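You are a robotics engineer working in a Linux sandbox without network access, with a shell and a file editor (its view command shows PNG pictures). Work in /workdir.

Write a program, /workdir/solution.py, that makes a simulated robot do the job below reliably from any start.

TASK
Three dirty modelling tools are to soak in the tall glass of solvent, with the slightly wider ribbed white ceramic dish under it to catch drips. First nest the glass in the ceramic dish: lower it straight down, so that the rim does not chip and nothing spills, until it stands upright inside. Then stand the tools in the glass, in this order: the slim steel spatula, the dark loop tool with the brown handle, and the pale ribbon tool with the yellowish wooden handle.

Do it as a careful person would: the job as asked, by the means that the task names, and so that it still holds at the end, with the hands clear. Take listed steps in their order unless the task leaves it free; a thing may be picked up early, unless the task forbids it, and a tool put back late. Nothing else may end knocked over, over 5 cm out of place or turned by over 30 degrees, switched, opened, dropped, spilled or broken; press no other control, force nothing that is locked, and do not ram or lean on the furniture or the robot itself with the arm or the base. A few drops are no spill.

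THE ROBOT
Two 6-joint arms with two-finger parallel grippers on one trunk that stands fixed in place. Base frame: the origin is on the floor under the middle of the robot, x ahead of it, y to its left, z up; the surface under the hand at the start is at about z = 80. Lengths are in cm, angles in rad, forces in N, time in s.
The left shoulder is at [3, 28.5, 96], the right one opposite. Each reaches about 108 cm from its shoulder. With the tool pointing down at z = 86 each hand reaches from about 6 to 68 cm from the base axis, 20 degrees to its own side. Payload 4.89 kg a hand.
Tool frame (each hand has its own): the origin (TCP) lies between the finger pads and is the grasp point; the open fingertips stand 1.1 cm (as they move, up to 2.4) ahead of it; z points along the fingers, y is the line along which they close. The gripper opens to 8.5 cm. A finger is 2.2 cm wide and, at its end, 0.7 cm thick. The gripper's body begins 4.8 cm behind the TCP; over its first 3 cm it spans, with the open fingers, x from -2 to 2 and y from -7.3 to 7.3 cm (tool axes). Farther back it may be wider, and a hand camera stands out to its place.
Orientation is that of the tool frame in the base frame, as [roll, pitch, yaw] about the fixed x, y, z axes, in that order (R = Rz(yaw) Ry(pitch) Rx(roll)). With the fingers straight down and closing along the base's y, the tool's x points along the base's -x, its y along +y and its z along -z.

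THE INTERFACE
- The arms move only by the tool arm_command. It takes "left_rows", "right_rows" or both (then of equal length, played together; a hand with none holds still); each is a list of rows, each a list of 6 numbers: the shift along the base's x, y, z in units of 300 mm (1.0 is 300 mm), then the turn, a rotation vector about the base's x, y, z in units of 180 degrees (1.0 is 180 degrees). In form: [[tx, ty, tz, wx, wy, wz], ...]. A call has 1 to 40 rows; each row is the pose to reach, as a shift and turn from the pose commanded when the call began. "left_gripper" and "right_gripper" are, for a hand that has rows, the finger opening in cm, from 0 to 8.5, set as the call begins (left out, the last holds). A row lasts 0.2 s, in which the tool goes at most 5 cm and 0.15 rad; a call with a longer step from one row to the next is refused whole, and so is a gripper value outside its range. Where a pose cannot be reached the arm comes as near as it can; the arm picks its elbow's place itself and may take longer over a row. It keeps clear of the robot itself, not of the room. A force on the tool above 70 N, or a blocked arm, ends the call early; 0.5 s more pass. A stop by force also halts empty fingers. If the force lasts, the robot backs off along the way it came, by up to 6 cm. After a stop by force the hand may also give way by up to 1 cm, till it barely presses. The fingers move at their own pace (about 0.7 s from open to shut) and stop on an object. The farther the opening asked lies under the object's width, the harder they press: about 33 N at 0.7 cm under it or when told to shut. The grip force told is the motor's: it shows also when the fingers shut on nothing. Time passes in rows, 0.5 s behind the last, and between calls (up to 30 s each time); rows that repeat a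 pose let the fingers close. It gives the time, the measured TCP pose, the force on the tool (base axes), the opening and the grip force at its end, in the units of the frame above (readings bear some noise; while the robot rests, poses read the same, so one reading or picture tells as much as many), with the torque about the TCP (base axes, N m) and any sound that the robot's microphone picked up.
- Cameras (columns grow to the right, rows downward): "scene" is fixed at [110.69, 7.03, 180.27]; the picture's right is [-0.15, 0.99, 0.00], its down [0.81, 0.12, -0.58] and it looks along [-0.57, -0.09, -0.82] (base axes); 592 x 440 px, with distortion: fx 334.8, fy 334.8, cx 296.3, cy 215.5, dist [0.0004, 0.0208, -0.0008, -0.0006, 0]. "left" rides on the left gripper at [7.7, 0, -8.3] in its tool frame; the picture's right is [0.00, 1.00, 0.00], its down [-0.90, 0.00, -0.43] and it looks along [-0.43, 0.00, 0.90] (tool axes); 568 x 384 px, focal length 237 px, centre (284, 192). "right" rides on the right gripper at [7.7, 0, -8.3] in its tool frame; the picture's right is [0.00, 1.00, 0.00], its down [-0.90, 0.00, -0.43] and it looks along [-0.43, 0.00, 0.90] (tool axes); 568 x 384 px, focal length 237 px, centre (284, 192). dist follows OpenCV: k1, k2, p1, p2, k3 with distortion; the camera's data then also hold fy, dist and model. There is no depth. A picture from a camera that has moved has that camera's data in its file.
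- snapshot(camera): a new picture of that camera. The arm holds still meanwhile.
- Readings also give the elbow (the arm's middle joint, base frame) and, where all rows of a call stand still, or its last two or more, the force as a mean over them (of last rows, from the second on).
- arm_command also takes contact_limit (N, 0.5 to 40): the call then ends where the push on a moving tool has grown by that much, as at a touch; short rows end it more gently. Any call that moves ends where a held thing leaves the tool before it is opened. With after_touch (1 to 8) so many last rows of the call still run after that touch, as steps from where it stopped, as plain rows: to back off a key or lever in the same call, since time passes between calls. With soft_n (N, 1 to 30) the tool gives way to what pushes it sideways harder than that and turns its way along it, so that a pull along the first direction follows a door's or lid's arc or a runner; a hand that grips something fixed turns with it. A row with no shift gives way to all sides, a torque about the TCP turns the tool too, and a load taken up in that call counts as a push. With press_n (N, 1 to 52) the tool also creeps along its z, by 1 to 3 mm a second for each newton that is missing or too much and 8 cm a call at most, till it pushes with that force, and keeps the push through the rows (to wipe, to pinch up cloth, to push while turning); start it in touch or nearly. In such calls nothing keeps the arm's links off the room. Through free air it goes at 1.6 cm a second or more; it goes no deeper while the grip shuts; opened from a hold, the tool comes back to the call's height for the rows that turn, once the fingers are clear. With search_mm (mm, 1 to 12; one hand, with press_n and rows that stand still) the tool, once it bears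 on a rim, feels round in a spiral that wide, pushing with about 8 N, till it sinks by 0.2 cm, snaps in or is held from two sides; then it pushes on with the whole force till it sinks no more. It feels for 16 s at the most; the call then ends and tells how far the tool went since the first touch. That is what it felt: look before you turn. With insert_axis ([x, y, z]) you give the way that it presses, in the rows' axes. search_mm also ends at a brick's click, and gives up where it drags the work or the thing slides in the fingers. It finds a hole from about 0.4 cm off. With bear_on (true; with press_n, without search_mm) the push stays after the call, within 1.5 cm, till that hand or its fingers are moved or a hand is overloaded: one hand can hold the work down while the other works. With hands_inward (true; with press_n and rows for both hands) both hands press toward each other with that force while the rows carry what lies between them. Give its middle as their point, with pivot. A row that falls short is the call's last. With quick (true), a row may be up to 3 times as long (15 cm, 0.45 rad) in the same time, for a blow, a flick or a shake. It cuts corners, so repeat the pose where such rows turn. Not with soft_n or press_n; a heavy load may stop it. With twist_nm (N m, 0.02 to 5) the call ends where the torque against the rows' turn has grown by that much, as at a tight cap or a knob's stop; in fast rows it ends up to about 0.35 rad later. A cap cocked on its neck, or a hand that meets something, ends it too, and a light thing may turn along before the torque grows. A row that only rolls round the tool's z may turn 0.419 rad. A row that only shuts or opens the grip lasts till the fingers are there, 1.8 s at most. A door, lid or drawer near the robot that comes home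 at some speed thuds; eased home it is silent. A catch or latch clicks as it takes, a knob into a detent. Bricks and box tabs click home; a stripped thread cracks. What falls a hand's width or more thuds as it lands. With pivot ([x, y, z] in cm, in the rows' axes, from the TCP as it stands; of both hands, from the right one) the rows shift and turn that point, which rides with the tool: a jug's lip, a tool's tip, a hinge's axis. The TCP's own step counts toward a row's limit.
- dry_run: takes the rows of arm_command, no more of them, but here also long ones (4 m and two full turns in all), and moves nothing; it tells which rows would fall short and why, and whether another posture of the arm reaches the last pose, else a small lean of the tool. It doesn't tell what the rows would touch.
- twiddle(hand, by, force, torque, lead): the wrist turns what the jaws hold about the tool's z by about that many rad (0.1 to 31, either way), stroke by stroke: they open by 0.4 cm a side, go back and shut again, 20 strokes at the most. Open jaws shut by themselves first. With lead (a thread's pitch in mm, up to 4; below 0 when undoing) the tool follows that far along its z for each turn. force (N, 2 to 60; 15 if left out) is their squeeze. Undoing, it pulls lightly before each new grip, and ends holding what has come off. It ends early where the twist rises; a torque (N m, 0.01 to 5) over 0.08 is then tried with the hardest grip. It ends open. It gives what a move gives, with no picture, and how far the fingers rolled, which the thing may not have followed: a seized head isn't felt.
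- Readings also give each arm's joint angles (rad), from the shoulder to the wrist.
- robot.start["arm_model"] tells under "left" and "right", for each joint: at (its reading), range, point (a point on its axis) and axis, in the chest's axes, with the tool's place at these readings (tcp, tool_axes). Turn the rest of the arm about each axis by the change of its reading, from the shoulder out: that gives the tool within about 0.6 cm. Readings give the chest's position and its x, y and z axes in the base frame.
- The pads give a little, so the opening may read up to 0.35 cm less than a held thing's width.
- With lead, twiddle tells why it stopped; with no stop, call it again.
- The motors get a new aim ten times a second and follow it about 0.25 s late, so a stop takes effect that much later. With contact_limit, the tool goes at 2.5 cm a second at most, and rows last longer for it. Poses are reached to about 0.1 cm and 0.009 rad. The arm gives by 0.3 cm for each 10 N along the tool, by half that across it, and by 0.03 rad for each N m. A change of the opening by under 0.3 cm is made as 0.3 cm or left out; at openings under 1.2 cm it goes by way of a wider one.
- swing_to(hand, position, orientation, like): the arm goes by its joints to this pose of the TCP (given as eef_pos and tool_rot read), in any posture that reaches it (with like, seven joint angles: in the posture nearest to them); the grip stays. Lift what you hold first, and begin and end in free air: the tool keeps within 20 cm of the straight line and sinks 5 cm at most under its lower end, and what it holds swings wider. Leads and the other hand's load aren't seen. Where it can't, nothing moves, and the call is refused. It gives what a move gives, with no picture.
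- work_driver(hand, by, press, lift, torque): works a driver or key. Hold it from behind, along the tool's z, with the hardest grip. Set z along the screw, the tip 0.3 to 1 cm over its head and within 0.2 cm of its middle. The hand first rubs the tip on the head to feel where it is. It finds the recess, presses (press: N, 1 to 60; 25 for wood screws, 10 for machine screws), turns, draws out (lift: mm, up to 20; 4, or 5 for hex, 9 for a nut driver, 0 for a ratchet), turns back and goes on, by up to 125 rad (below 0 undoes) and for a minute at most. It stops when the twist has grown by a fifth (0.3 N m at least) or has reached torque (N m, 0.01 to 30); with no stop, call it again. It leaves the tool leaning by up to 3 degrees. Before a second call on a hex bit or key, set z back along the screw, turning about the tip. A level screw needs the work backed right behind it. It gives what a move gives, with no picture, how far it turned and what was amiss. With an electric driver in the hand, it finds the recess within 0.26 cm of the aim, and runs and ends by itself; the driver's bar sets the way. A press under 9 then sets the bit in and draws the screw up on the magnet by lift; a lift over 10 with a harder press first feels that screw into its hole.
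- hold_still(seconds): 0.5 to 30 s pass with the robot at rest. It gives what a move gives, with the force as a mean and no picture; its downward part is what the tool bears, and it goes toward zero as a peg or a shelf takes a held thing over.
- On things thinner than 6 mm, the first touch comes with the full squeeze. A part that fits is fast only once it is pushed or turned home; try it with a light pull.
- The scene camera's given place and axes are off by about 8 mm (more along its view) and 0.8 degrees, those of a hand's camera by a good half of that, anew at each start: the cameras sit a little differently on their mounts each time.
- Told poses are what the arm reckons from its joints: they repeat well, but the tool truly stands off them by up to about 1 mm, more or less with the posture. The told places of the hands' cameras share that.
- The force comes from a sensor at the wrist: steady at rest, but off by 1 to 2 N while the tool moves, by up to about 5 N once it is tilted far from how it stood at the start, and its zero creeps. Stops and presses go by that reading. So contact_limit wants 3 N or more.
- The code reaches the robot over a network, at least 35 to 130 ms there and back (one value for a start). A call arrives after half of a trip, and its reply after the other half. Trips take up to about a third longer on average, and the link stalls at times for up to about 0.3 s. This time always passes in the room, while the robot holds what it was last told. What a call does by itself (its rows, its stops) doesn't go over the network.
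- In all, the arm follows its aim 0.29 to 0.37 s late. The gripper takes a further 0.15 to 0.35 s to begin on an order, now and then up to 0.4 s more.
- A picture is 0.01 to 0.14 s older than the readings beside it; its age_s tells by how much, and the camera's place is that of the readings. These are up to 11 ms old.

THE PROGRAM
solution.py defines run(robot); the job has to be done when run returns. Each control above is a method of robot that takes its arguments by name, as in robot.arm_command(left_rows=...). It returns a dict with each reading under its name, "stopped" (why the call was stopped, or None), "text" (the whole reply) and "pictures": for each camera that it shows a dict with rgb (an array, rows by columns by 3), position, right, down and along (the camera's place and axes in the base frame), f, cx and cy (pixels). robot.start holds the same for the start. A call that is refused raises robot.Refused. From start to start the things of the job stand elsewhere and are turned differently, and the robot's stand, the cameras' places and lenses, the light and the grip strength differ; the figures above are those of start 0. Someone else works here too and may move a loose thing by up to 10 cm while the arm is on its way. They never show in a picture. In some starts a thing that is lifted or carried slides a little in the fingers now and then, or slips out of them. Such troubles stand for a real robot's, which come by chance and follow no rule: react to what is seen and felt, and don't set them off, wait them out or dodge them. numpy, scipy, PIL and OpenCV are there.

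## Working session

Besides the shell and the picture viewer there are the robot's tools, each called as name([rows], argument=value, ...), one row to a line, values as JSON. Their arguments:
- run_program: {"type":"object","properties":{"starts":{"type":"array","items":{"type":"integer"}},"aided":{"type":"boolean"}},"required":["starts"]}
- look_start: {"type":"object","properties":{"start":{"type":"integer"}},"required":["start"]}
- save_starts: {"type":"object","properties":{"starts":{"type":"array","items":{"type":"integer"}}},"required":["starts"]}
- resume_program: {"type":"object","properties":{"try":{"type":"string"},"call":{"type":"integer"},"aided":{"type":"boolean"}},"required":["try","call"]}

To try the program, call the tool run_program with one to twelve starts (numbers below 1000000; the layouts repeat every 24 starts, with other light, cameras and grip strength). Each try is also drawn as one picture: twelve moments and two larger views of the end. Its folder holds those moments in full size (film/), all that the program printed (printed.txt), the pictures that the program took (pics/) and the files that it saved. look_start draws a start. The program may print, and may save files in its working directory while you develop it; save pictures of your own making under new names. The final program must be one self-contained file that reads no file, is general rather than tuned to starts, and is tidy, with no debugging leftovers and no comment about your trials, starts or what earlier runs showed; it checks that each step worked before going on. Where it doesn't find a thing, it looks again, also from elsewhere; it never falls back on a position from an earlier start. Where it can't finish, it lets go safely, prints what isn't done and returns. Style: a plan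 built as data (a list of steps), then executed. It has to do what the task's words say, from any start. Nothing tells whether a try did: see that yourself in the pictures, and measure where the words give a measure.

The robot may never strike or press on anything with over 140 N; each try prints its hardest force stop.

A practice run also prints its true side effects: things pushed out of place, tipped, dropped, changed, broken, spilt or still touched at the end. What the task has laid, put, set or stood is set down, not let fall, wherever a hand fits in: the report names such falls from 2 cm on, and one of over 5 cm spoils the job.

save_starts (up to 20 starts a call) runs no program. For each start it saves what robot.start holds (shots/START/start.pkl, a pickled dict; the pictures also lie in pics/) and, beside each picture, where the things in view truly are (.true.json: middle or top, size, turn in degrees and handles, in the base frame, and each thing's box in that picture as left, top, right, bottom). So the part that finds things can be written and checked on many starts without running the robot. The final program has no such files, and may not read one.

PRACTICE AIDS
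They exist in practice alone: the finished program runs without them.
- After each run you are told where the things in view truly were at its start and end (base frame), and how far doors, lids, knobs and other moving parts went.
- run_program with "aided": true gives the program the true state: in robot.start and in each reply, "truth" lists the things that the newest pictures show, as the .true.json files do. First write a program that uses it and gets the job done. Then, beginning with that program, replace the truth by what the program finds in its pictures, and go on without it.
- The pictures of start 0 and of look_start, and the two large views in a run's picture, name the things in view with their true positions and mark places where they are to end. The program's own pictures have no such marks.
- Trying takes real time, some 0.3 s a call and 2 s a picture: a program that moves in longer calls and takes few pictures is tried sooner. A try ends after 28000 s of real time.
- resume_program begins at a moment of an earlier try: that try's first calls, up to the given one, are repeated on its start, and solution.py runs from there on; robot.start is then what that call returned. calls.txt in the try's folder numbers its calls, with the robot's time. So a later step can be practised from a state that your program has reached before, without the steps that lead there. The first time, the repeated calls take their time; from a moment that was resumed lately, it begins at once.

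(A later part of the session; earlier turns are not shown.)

```bash
cd /workdir && cat src/f_tool.py src/g_plan.py
```

```text
# ---------------------------------------------------------------- finding the tools

@dataclass(frozen=True)
class Finish:
    """A surface's redness and yellowness, their tolerances, and how much darker than its ground it is."""
    hue: tuple
    tolerance: tuple
    darker: float = -9.0


@dataclass(frozen=True)
class Part:
    """A stretch of a tool, measured from its butt. With a weight below 0 it must not look like this."""
    start: float
    length: int
    radius: float
    finish: Finish
    weight: float


@dataclass(frozen=True)
class Tool:
    name: str
    length: float
    parts: tuple
    grips: tuple          # where it may be held, from the butt, best first
    lean: float           # the hand's best lean for that, in degrees
    widths: tuple         # least and greatest opening while it is held
    tip_radius: float
    two_ended: bool = False


STEEL = Finish((0.08, 0.07), (0.08, 0.08))
BROWN = Finish((0.44, 0.21), (0.11, 0.08), 0.45)
PALE_WOOD = Finish((0.30, 0.26), (0.055, 0.045))
FERRULE = Finish((0.30, 0.22), (0.17, 0.13), 0.35)

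SPATULA = Tool("steel spatula", 16.0, (
    Part(0.0, 5, 0.25, STEEL, 0.3), Part(5.0, 6, 0.25, STEEL, 0.4), Part(11.0, 5, 0.25, STEEL, 0.3),
    Part(-1.1, 1, 0.25, STEEL, -0.3), Part(16.1, 1, 0.25, STEEL, -0.3)),
    grips=(4.3, 5.0), lean=56, widths=(0.2, 0.9), tip_radius=0.45, two_ended=True)
LOOP_TOOL = Tool("dark loop tool", 11.1, (
    Part(0.05, 3, 0.42, BROWN, 0.4), Part(3.05, 4, 0.42, BROWN, 0.45), Part(7.4, 1, 0.2, FERRULE, 0.15),
    Part(-1.1, 1, 0.42, BROWN, -0.3), Part(9.2, 1, 0.42, BROWN, -0.3)),
    grips=(1.1, 1.6), lean=66, widths=(0.35, 1.2), tip_radius=0.9)
RIBBON_TOOL = Tool("pale ribbon tool", 15.9, (
    Part(0.2, 7, 0.63, PALE_WOOD, 0.35), Part(7.3, 5, 0.46, PALE_WOOD, 0.25), Part(12.4, 2, 0.3, FERRULE, 0.4),
    Part(-1.1, 1, 0.6, PALE_WOOD, -0.2), Part(11.2, 1, 0.3, FERRULE, -0.25), Part(14.7, 1, 0.3, FERRULE, -0.25)),
    grips=(2.0, 3.0, 4.0), lean=54, widths=(0.45, 1.8), tip_radius=0.4)

TONE_STEPS = np.float32([0.15, 0.03, 0.03])       # differences in tone that just catch the eye
TOP_CELL = 0.2


def across(radius):
    """Where to sample across a rod: one flank, three places on it, the other flank."""
    return np.array([-radius - 0.25, -0.55 * radius, 0.0, 0.55 * radius, radius + 0.25])


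def rod_evidence(tones, finish):
    """How much five tones taken across a rod (first axis) look like one, from 0 to 1."""
    left, on, right = tones[0], (tones[1] + tones[2] + tones[3]) / 3, tones[4]
    offset, span = (on - left) / TONE_STEPS, (right - left) / TONE_STEPS
    share = np.clip(np.einsum("...k,...k", offset, span) / (np.einsum("...k,...k", span, span) + 1e-3), 0, 1)
    offset -= share[..., None] * span
    contrast = np.sqrt(np.einsum("...k,...k", offset, offset))
    evidence = contrast / (contrast + 1.5)
    if finish is None:
        return evidence
    off_hue = (on[..., 1:] - np.float32(finish.hue)) / np.float32(finish.tolerance)
    dark_enough = np.clip(0.5 + 2 * ((left[..., 0] + right[..., 0]) / 2 - on[..., 0] - finish.darker), 0, 1)
    return evidence * dark_enough / (1 + 0.25 * np.einsum("...k,...k", off_hue, off_hue) ** 2)


def tool_score(parts, evidences):
    score = 1.0
    for part, evidence in zip(parts, evidences):
        score = score * ((evidence + 0.02) ** part.weight if part.weight > 0 else 1 + part.weight * evidence)
    return score


@dataclass(frozen=True)
class Rod:
    """Where a tool is: its butt, the direction from there to its tip, and how well that was seen."""
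    tool: Tool
    butt: np.ndarray
    axis: np.ndarray
    score: float = 0.0

    def at(self, distance):
        return self.butt + np.multiply.outer(distance, self.axis)

    @property
    def middle(self):
        return self.at(self.tool.length / 2)

    @property
    def tip(self):
        return self.at(self.tool.length)

    def reversed(self):
        return replace(self, butt=self.tip, axis=-self.axis)

    def carried(self, p, R):
        """From a hand's frame into the room."""
        return replace(self, butt=p + R @ self.butt, axis=R @ self.axis)

    def seen_from(self, p, R):
        """From the room into a hand's frame."""
        return replace(self, butt=(self.butt - p) @ R, axis=self.axis @ R)

    def balls(self, count=16):
        stations = np.linspace(0.3, self.tool.length - self.tool.tip_radius, count)
        solid = [part for part in self.tool.parts if part.weight > 0]
        radii = np.interp(stations, [part.start + part.length / 2 for part in solid], [part.radius for part in solid])
        return np.column_stack([self.at(stations), np.r_[radii[:-1], self.tool.tip_radius]])


def rod_scores(pictures, tool, butts, axes, coloured=True):
    """How well the pictures show the tool at each of these places, from 0 to 1."""
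    sums, counts = np.zeros((2, len(tool.parts), len(butts)))
    for picture in pictures:
        sides = unit(np.cross(axes, butts + axes * tool.length / 2 - picture.position))[:, None, None]
        for index, part in enumerate(tool.parts):
            stations = part.start + np.arange(part.length)[:, None] + [0.17, 0.5, 0.83]
            line = butts[:, None, None] + stations[..., None] * axes[:, None, None]
            tones, seen = picture.sample(picture.tones, line + np.multiply.outer(across(part.radius), sides))
            seen = seen.all(axis=(0, 3))
            sums[index] += np.sum(seen * rod_evidence(tones.mean(axis=3), part.finish if coloured else None), axis=1)
            counts[index] += seen.sum(axis=1)
    return tool_score(tool.parts, (sums + 0.06) / (counts + 0.2))


def fit_rod(pictures, rod, side, pivot, steps, coloured=True):
    """Refine a rod. The steps: along it, toward side, across both, and turns about pivot toward the last two."""
    frame = aimed(rod.axis, side).T[[2, 0, 1]]

    def places(x):
        axes = unit(rod.axis + x[:, 3:] @ frame[1:])
        return rod.at(pivot) + x[:, :3] @ frame - pivot * axes, axes

    def score(x):
        return rod_scores(pictures, rod.tool, *places(x), coloured)

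    best = climb(score, np.zeros(5), steps)[None]
    butts, axes = places(best)
    return Rod(rod.tool, butts[0], axes[0], float(score(best)[0]))


def laid_on(bench, rod):
    """The rod, given from above, resting on the ground under it."""
    stations = np.linspace(0, rod.tool.length, 16)
    slope, level = np.polyfit(stations, bench.height(rod.at(stations)), 1)
    return replace(rod, butt=np.r_[rod.butt[:2], level + 0.35], axis=unit(np.r_[unit(rod.axis[:2]), slope]))


def top_view(pictures, bench, low, high):
    """The pictures blended into one view from straight above, and the place of each of its cells."""
    grid = level_grid(low, high, TOP_CELL)
    grid[..., 2] = bench.height(grid) + 0.35
    total, weights = np.zeros(grid.shape, np.float32), np.zeros(grid.shape[:2], np.float32)
    for picture in pictures:
        tones, seen = picture.sample(picture.tones, grid)
        coarse = grid[2::5, 2::5]
        offsets = picture.position - coarse
        sharpness = bench.in_sight(picture.position, coarse) * (offsets[..., 2] / np.sum(offsets ** 2, axis=-1)) ** 4
        weight = cv2.resize(np.float32(1e6 * sharpness), seen.shape[::-1]) * seen
        weight *= cv2.blur(np.float32(weight > 0), (15, 15)) ** 4
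        tones[..., 0] -= cv2.blur(tones[..., 0] * seen, (61, 61)) / (cv2.blur(np.float32(seen), (61, 61)) + 1e-3)
        total += tones * weight[..., None]
        weights += weight
    roughness = cv2.morphologyEx(np.float32(grid[..., 2]), cv2.MORPH_GRADIENT, np.ones((7, 7)))
    usable = (weights > 1e-3) & (roughness < 1.8) & bench.covers(grid)
    return np.where(usable[..., None], total / (weights[..., None] + 1e-9), np.nan).astype(np.float32), grid


def lying_candidates(view, grid, tool, count=4):
    """The likeliest places of the tool in a top view, best first."""
    size = int(np.hypot(*view.shape[:2]))
    middle = np.array(view.shape[1::-1]) / 2
    found = []
    for azimuth in np.radians(np.arange(0, 180, 2.5)):
        along, side = heading(azimuth)[1::-1], heading(azimuth + np.pi / 2)[1::-1]
        to_view = np.column_stack([along, side, middle - (along + side) * size / 2])
        turned = cv2.warpAffine(view, to_view, (size, size), flags=cv2.INTER_LINEAR | cv2.WARP_INVERSE_MAP,
                                borderValue=(np.nan,) * 3)
        turned = cv2.filter2D(turned, -1, np.full((1, round(1 / TOP_CELL)), TOP_CELL))
        pieces = {key: np.nan_to_num(rod_evidence([shifted(turned, 0, w) for w in across(key[0])], key[1]))
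                  for key in {(part.radius, part.finish) for part in tool.parts}}
        for way in (1,) if tool.two_ended else (1, -1):
            score = tool_score(tool.parts, [
                shifted(cv2.blur(pieces[part.radius, part.finish], (round(part.length / TOP_CELL) - 4, 1)),
                        way * (part.start + part.length / 2), 0) for part in tool.parts])
            for _ in range(count):
                _, best, _, (column, row) = cv2.minMaxLoc(score)
                cv2.circle(score, (column, row), round(3 / TOP_CELL), 0, -1)
                butt = grid[0, 0, :2] + TOP_CELL * (to_view @ [column, row, 1])[::-1]
                found.append(Rod(tool, np.r_[butt, 0.0], way * heading(azimuth), best))
    distinct = []
    for rod in sorted(found, key=lambda rod: -rod.score):
        if all(np.linalg.norm(rod.middle - better.middle) > 3 for better in distinct):
            distinct.append(rod)
    return distinct[:count]


def shifted(image, right, down):
    """The image as seen so many cm farther right and down."""
    return cv2.warpAffine(image, np.float32([[1, 0, -right / TOP_CELL], [0, 1, -down / TOP_CELL]]), image.shape[1::-1])


# ---------------------------------------------------------------- planning moves

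ROUGH_HAND = np.array([[0, 0, -1, 4.5], [0, 4, -6, 4], [0, -4, -6, 4], [7, 0, -10, 3.5], [0, 0, -12, 5.0]])
LINK_MARGIN = 1.5         # kept between the arm's links and the room
ARM_GAP = 6.0             # kept between the two arms
JOINT_TRAVEL = np.array([50.0, 50.0, 40.0, 20.0, 16.0, 8.0])      # cm that a turn of 1 rad is worth
CAMERA_AIM = aimed([-0.2, 0, 1], np.array([1.0, 0, 0]))           # the middle of the view past the fingers


def gaps(centres, radii, other_centres, other_radii):
    """The narrowest gap between two sets of balls, for each pose in a batch."""
    squares = (np.sum(centres ** 2, axis=-1)[..., None] + np.sum(other_centres ** 2, axis=-1)[..., None, :]
               - 2 * centres @ np.swapaxes(other_centres, -1, -2))
    return (np.sqrt(np.abs(squares)) - radii[:, None] - other_radii).min(axis=(-2, -1))


def travel(a, b):
    return np.linalg.norm((a - b) * JOINT_TRAVEL, axis=-1)


def strain(q):
    """A cost for a nearly straight wrist or a tightly folded elbow."""
    return 6 * np.maximum(0.65 - np.sin(q[..., 4]), 0) + 6 * np.maximum(q[..., 2] - 2.4, 0)


def through(poses, spacing=0.5):
    """Hand poses along straight ways through these poses."""
    legs = [straight(a, b, spacing) for a, b in zip(poses, poses[1:])]
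    return np.vstack([leg[0] for leg in legs]), np.vstack([leg[1] for leg in legs])


class Room:
    """What is known of the things round the robot, and the ways past them."""

    def __init__(self, body):
        self.body = body
        self.bench = None
        self.rims = {}            # vessel: the centre of its rim
        self.standing = {}        # tool: its rod in the glass
        self.random = np.random.default_rng(0)

    def top_of(self, vessel):
        tools = [rod.butt[2] + 0.3 for rod in self.standing.values() if vessel is GLASS]
        return max([self.rims[vessel][2], *tools])

    def distance(self, points, ignore=()):
        distance = self.bench.distance(points)
        for vessel, rim in self.rims.items():
            if vessel not in ignore:
                out = np.linalg.norm(points[..., :2] - rim[:2], axis=-1) - vessel.radius
                up = points[..., 2] - self.top_of(vessel)
                outside = np.hypot(np.maximum(out, 0), np.maximum(up, 0))
                distance = np.minimum(distance, outside + np.minimum(np.maximum(out, up), 0))
        return distance

    def rough_balls(self, hand, postures=None):
        """All the room an arm takes up in these postures, or as it stands."""
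        centres, radii = self.body.arms[hand].balls(self.body.joints(hand) if postures is None else postures, ROUGH_HAND)
        return centres.reshape(-1, 3), np.tile(radii, len(centres))

    def slack(self, hand, q, on_hand, ignore=(), other_postures=None):
        """The least room to spare in each posture, with the balls on_hand riding along."""
        arm = self.body.arms[hand]
        centres, radii = arm.balls(q, on_hand)
        radii[:-len(on_hand)] += LINK_MARGIN
        slack = (self.distance(centres, ignore) - radii).min(axis=1)
        centres, radii = arm.balls(q, ROUGH_HAND)
        inner, outer = slice(len(arm.links[1]) + len(arm.links[2])), slice(-len(ROUGH_HAND), None)
        own = gaps(centres[:, outer], radii[outer], centres[:, inner], radii[inner]) - 1.0
        apart = gaps(centres, radii, *self.rough_balls(other(hand), other_postures)) - ARM_GAP
        return np.minimum(slack, np.minimum(own, apart))

    def reach(self, hand, p, R, on_hand, ignore=(), other_postures=None):
        """The postures for a batch of hand poses and their slack, which is -inf out of reach."""
        q, reached = self.body.arms[hand].solve(p, R)
        return q, np.where(reached, self.slack(hand, q, on_hand, ignore, other_postures), -np.inf)

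    def way_slack(self, hand, poses, on_hand, ignore=(), other_postures=None):
        """The least slack on the straight ways through these hand poses."""
        q, slack = self.reach(hand, *through(poses, 1.5), on_hand, ignore, other_postures)
        return slack.min() if np.abs(np.diff(q, axis=0)).max() < 0.3 else -np.inf

    def route(self, hand, goal, on_hand, low=None):
        """Dense hand poses along a clear way to the posture goal; it keeps the point low near the ground."""
        arm, start = self.body.arms[hand], self.body.joints(hand)
        allowed = min(0.0, self.slack(hand, np.array([start, goal]), on_hand).min())

        def postures(bends, count):
            share = np.linspace(0, 1, count)[:, None]
            q = start + share * (goal - start) + np.sin(np.pi * share * np.arange(1, 5)) @ bends
            return np.clip(q, np.minimum(arm.low, start), np.maximum(arm.high, start))

        def costs(bends):
            q = postures(bends, 36)
            lack = np.maximum(allowed - self.slack(hand, q.reshape(-1, 6), on_hand), 0).reshape(len(q), -1)
            cost = travel(q[:, 1:], q[:, :-1]).sum(axis=1) + 30 * lack.sum(axis=1) + 200 * lack.max(axis=1)
            if low is not None:
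                p, R = arm.poses(q.reshape(-1, 6))
                points = p + R @ low
                cost += 6 * (points[:, 2] - self.bench.height(points)).reshape(len(q), -1).mean(axis=1)
            return cost

        def is_clear(bends):
            return self.slack(hand, postures(bends, 200), on_hand).min() > allowed - 0.3

        best = np.zeros((4, 6))
        if low is None and is_clear(best):
            return arm.poses(postures(best, 200))
        for reserve in (0.0, 0.6, 1.2, 0.9):
            mean = np.outer([1, 0, 0.25, 0], reserve * (arm.rest - (start + goal) / 2) * [0, 1, 1, 1, 1, 0])
            spread = np.outer([1.0, 0.5, 0.3, 0.2], [0.15, 0.15, 0.2, 0.25, 0.25, 0.3])
            best = mean
            for _ in range(16):
                bends = np.concatenate([best[None], mean + spread * self.random.standard_normal((70, 4, 6))])
                elite = bends[np.argsort(costs(bends))[:10]]
                best, mean, spread = elite[0], elite.mean(axis=0), 0.6 * spread + 0.4 * elite.std(axis=0)
            if is_clear(best):
                return arm.poses(postures(best, 200))
        raise Failed(f"found no clear way for the {hand} arm")

    def viewpoints(self, hand, points, distance, other_postures=None):
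        """The postures that have all the points in clear view, and the direction from them to the camera in each."""
        azimuth, elevation, roll = (np.radians(a).ravel() for a in np.meshgrid(
            np.arange(0, 360, 15), (20, 32, 45, 58, 71, 84), (0, 45, -45, 90, -90, 180)))
        directions = np.column_stack([np.cos(azimuth) * np.cos(elevation), np.sin(azimuth) * np.cos(elevation),
                                      np.sin(elevation)])
        R = aimed(-directions, UP) @ turn(np.outer(roll, UP)) @ CAMERA_AIM.T
        target = np.mean(points, axis=0)
        eyes = target + distance * directions
        q, slack = self.reach(hand, eyes - R @ CAMERA_AT, R, hand_balls(FULL_OPEN, 2.5), (), other_postures)
        right, down, ahead = np.moveaxis((points - eyes[:, None]) @ R @ CAMERA_AXES, -1, 0)
        lower_edge = np.where(np.abs(right) < 0.25 * ahead, 0.5, 0.12)
        framed = np.all((np.abs(right) < 1.1 * ahead) & (down > -0.76 * ahead) & (down < lower_edge * ahead), axis=1)
        sight = target + directions[:, None] * np.linspace(9, distance, 8)[:, None]
        unhidden = gaps(sight, np.zeros(8), *self.rough_balls(other(hand), other_postures)) > 0
        usable = (slack > 0) & framed & unhidden & self.bench.in_sight(eyes[:, None], points).all(axis=1)
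        return q[usable], directions[usable]


# ---------------------------------------------------------------- planning the glass's way into the dish

GLASS_HOLDS = ((70, 7.0), (62, 10.0), (45, 11.8), (0, 11.2))     # the hand's lean, its height over the foot
CARRY_HEIGHT = 1.2
OVER_DISH = DISH.height + 0.9


@dataclass(frozen=True)
class GlassPlan:
    """One hand's way of holding the glass: its orientation at the pick and at the dish."""
    hand: str
    height: float
    pick: np.ndarray
    place: np.ndarray

    def at(self, centre, R, foot=0.0):
        """The hand pose that holds the glass round centre, with its foot so far over the table."""
        return np.r_[centre[:2], TABLE_Z + foot + self.height], R

    def clear_of(self, centre, R, foot=0.0):
        """The pose from which the open hand slides round the glass."""
        level = R[:, 2] * [1, 1, 0]
        back = -unit(level) * 7.5 + UP if np.linalg.norm(level) > 0.5 else UP * 8.0
        return self.at(centre, R, foot)[0] + back, R

    def beside(self, glass, dish, foot):
        """The pose that holds the glass next to the dish, on the side that it comes from."""
        gap = min(np.linalg.norm((glass - dish)[:2]), GLASS.radius + DISH.radius + 1.6)
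        return self.at(dish[:2] + gap * unit((glass - dish)[:2]), self.place, foot)


def plan_glass(room, parked):
    """The best way to take the glass by its wall and carry it into the dish, and the postures at the dish."""
    glass, dish = room.rims[GLASS], room.rims[DISH]
    azimuths = np.radians(np.arange(0, 360, 15))
    on_hand = hand_balls(FULL_OPEN, 0.8)
    options = []
    for hand, (rank, (lean, height)) in itertools.product(HANDS, enumerate(GLASS_HOLDS)):
        plans = [GlassPlan(hand, height, R, R) for R in (leaning(a, np.radians(lean)) for a in azimuths)]

        def costs(centre, foot):
            poses = [pose for plan in plans for pose in (plan.at(centre, plan.pick, foot),
                                                         plan.clear_of(centre, plan.pick, foot))]
            q, slack = room.reach(hand, *map(np.array, zip(*poses)), on_hand, [GLASS], parked[other(hand)])
            return np.where(slack > 0, strain(q) - 0.5 * np.minimum(slack, 2), np.inf).reshape(-1, 2).max(axis=1), q[::2]

        (at_glass, q_glass), (at_dish, q_dish) = costs(glass, 0.0), costs(dish, DISH.floor)
        for i, j in itertools.product(np.flatnonzero(at_glass < np.inf), np.flatnonzero(at_dish < np.inf)):
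            swing = np.linalg.norm(rotvec(plans[i].pick.T @ plans[j].pick))
            cost = 5 * rank + 1.5 * swing + at_glass[i] + at_dish[j] + travel(q_glass[i], q_dish[j]) / 40
            options.append((cost, replace(plans[i], place=plans[j].pick)))
    for _, plan in sorted(options, key=lambda option: option[0])[:150]:
        at_dish = [plan.beside(glass, dish, OVER_DISH), plan.at(dish, plan.place, OVER_DISH),
                   plan.at(dish, plan.place, DISH.floor), plan.clear_of(dish, plan.place, DISH.floor)]
        way = [plan.clear_of(glass, plan.pick), plan.at(glass, plan.pick), plan.beside(glass, dish, CARRY_HEIGHT)]
        if room.way_slack(plan.hand, way + at_dish, on_hand, [GLASS], parked[other(plan.hand)]) > 0:
            return plan, room.body.arms[plan.hand].solve(*map(np.array, zip(*at_dish)))[0]
    raise Failed("found no way to carry the glass to the dish")


# ---------------------------------------------------------------- planning a tool's way into the glass

PAD_CORNER = np.array([-PAD_HALF, 0.0, TIP_Z])       # what touches down first when the hand leans
TOOL_OPENING = 2.7


@dataclass(frozen=True)
class Grasp:
    """A pinch near a lying tool's butt, with the hand leaning along it so that the tool points ahead."""
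    hand: str
    grip: float
    lean: float
    twist: float = 0.0

    def pose(self, rod):
        R = leaning(np.arctan2(rod.axis[1], rod.axis[0]) + self.twist, self.lean)
        return rod.at(self.grip) - UP * rod.tool.parts[0].radius - R @ PAD_CORNER, R

    def approach(self, rod):
        """The poses on the way in: standing off, hovering, just over the grip."""
        p, R = self.pose(rod)
        back = -unit(R[:, 0] * [1, 1, 0] + R[:, 2] * [1, 1, 0])
        return [(p + back * 6.0 + UP * 6.0, R), (p + back * 0.7 + UP * 2.6, R), (p + UP * 1.0, R)]


def plan_grasp(room, rod, parked):
    """The best grasp that the room allows, and the rod from the end that it takes as the butt."""
    options = []
    ends = (rod, rod.reversed()) if rod.tool.two_ended else (rod,)
    for end, hand, (rank, grip), lean, twist in itertools.product(
            ends, HANDS, enumerate(rod.tool.grips), (66, 60, 53, 45, 35), (0, 14, -14, 28, -28)):
        cost = 1.5 * rank + abs(lean - rod.tool.lean) / 8 + abs(twist) / 4
        options.append((cost, end, Grasp(hand, grip, np.radians(lean), np.radians(twist))))
    on_hand = hand_balls(TOOL_OPENING, 0.3)[len(finger_balls(0)):]
    ranked = []
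    for hand in HANDS:
        own = [option for option in options if option[2].hand == hand]
        poses = [pose for _, end, grasp in own for pose in grasp.approach(end)]
        q, slack = room.reach(hand, *map(np.array, zip(*poses)), on_hand, (), parked[other(hand)])
        ranked += [(cost - 1.5 * min(spare, 1.2) + travel(first, parked[hand]) / 100, end, grasp)
                   for (cost, end, grasp), spare, first in zip(own, slack.reshape(-1, 3).min(axis=1), q[::3])
                   if spare > 0]
    for _, end, grasp in sorted(ranked, key=lambda option: option[0]):
        if room.way_slack(grasp.hand, grasp.approach(end), on_hand, (), parked[other(grasp.hand)]) > 0:
            return grasp, end
    raise Failed(f"found no way to grip the {rod.tool.name} where it lies")


def release_opening(opening):
    return max(opening + 0.6, 1.25)


@dataclass(frozen=True)
class Insertion:
    """A straight way down into the glass: at p the tool's tip is on its floor, and the hand may sink to p + least."""
    p: np.ndarray
    R: np.ndarray
    least: float
    hover: float

    def pose(self, rise):
        return self.p + UP * rise, self.R


def plan_insertion(room, hand, held, other_postures=None, blocked=()):
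    """Where to lower a held tool so that it reaches the floor by the wall, past the tools that stand there."""
    rim = room.rims[GLASS]
    floor = rim[2] - GLASS.height + GLASS.floor
    opening = release_opening(room.body.opening(hand))
    fingers = hand_balls(opening)
    fingers, tool = fingers[fingers[:, 2] > -8], held.balls()
    balls, on_tool = np.vstack([fingers, tool]), np.arange(len(fingers) + len(tool)) >= len(fingers)
    margins = np.r_[np.full(len(fingers), 0.2), np.linspace(0.15, 0.55, len(tool))]
    standing = np.vstack([[[0, 0, 0, 0]], *(rod.balls(40) for rod in room.standing.values())])
    grip = (PAD_CORNER - held.butt) @ held.axis
    azimuths = np.radians(np.arange(0, 360, 15))
    upright = aimed(-UP, np.array([heading(a) for a in azimuths])) @ aimed(held.axis, np.array([1.0, 0, 0])).T

    def judge(x):
        """x: where the grip is over the glass, and how far the tool leans toward x and y."""
        R = turn(np.cross(UP, np.pad(x[..., 2:], ((0, 0), (0, 0), (0, 1)))).reshape(-1, 3)).reshape(*x.shape[:2], 3, 3)
        R = R @ upright[:, None]
        p = np.concatenate([rim[:2] + x[..., :2] - (R @ held.at(grip))[..., :2], floor - (R @ held.tip)[..., 2:]], axis=-1)
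        centres = p[..., None, :] + balls[:, :3] @ np.swapaxes(R, -1, -2)
        out = np.linalg.norm(centres[..., :2] - rim[:2], axis=-1)
        from_wall = np.maximum(GLASS_BORE - out, np.where(on_tool, 0, np.maximum(out - GLASS.radius, 0)))
        overlap = (balls[:, 3] + margins) ** 2 - from_wall ** 2
        least = np.where(overlap > 0, rim[2] + np.sqrt(np.abs(overlap)) - centres[..., 2], -1.5).max(axis=-1)
        centres[..., 2] += np.maximum(least, 0)[..., None]
        near = centres[..., np.abs(balls[:, 1]) < opening / 2 + 1.5, :]
        offsets = near[..., None, :] - standing[:, :3]
        offsets[..., 2] = np.maximum(offsets[..., 2], 0)
        passing = (np.linalg.norm(offsets, axis=-1) - standing[:, 3]
                   - balls[np.abs(balls[:, 1]) < opening / 2 + 1.5, 3, None]).min(axis=(-2, -1))
        upper = on_tool & (centres[..., 2] < rim[2] + 0.5) & (centres[..., 2] > floor + 7)
        to_lean = np.where(upper, GLASS_BORE - out - balls[:, 3], 3.0).min(axis=-1)
        lean = np.linalg.norm(x[..., 2:], axis=-1)
        outward = np.sum(unit(x[..., :2] + 1e-6) * x[..., 2:], axis=-1)
        cost = (2.5 * np.maximum(least, 0) + 0.8 * np.maximum(least, -0.8) + 4 * np.maximum(0.7 - passing, 0)
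                + 0.8 * to_lean + 6 * np.abs(lean - 0.13) + 6 * (lean - outward))
        for tip in blocked:
            cost += 4 * np.maximum(1.5 - np.linalg.norm(centres[..., -1, :2] - tip[:2], axis=-1), 0)
        return cost, p, R, least

    best = np.zeros((len(azimuths), 1, 4))
    for spread in 0.7 ** np.arange(9):
        x = best + spread * np.array([1.2, 1.2, 0.15, 0.15]) * room.random.standard_normal((len(azimuths), 70, 4))
        x = np.concatenate([best, x], axis=1)
        best = np.take_along_axis(x, judge(x)[0].argmin(axis=1)[:, None, None], axis=1)
    costs, p, R, least = (value[:, 0] for value in judge(best))
    hover = room.top_of(GLASS) + 3.0 - floor
    on_hand = hand_balls(opening, 1.5)
    q, slack = room.reach(hand, p + UP * hover, R, on_hand, list(room.rims), other_postures)
    costs = costs + travel(q, room.body.joints(hand)) / 35
    for i in np.argsort(costs):
        plan = Insertion(p[i], R[i], least[i], hover)
        way = [plan.pose(hover), plan.pose(max(least[i], 0))]
        if slack[i] > 0 and least[i] < 4.5 and room.way_slack(hand, way, on_hand, list(room.rims), other_postures) > 0:
            return plan
    raise Failed(f"found no way to lower the {held.tool.name} into the glass")
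```

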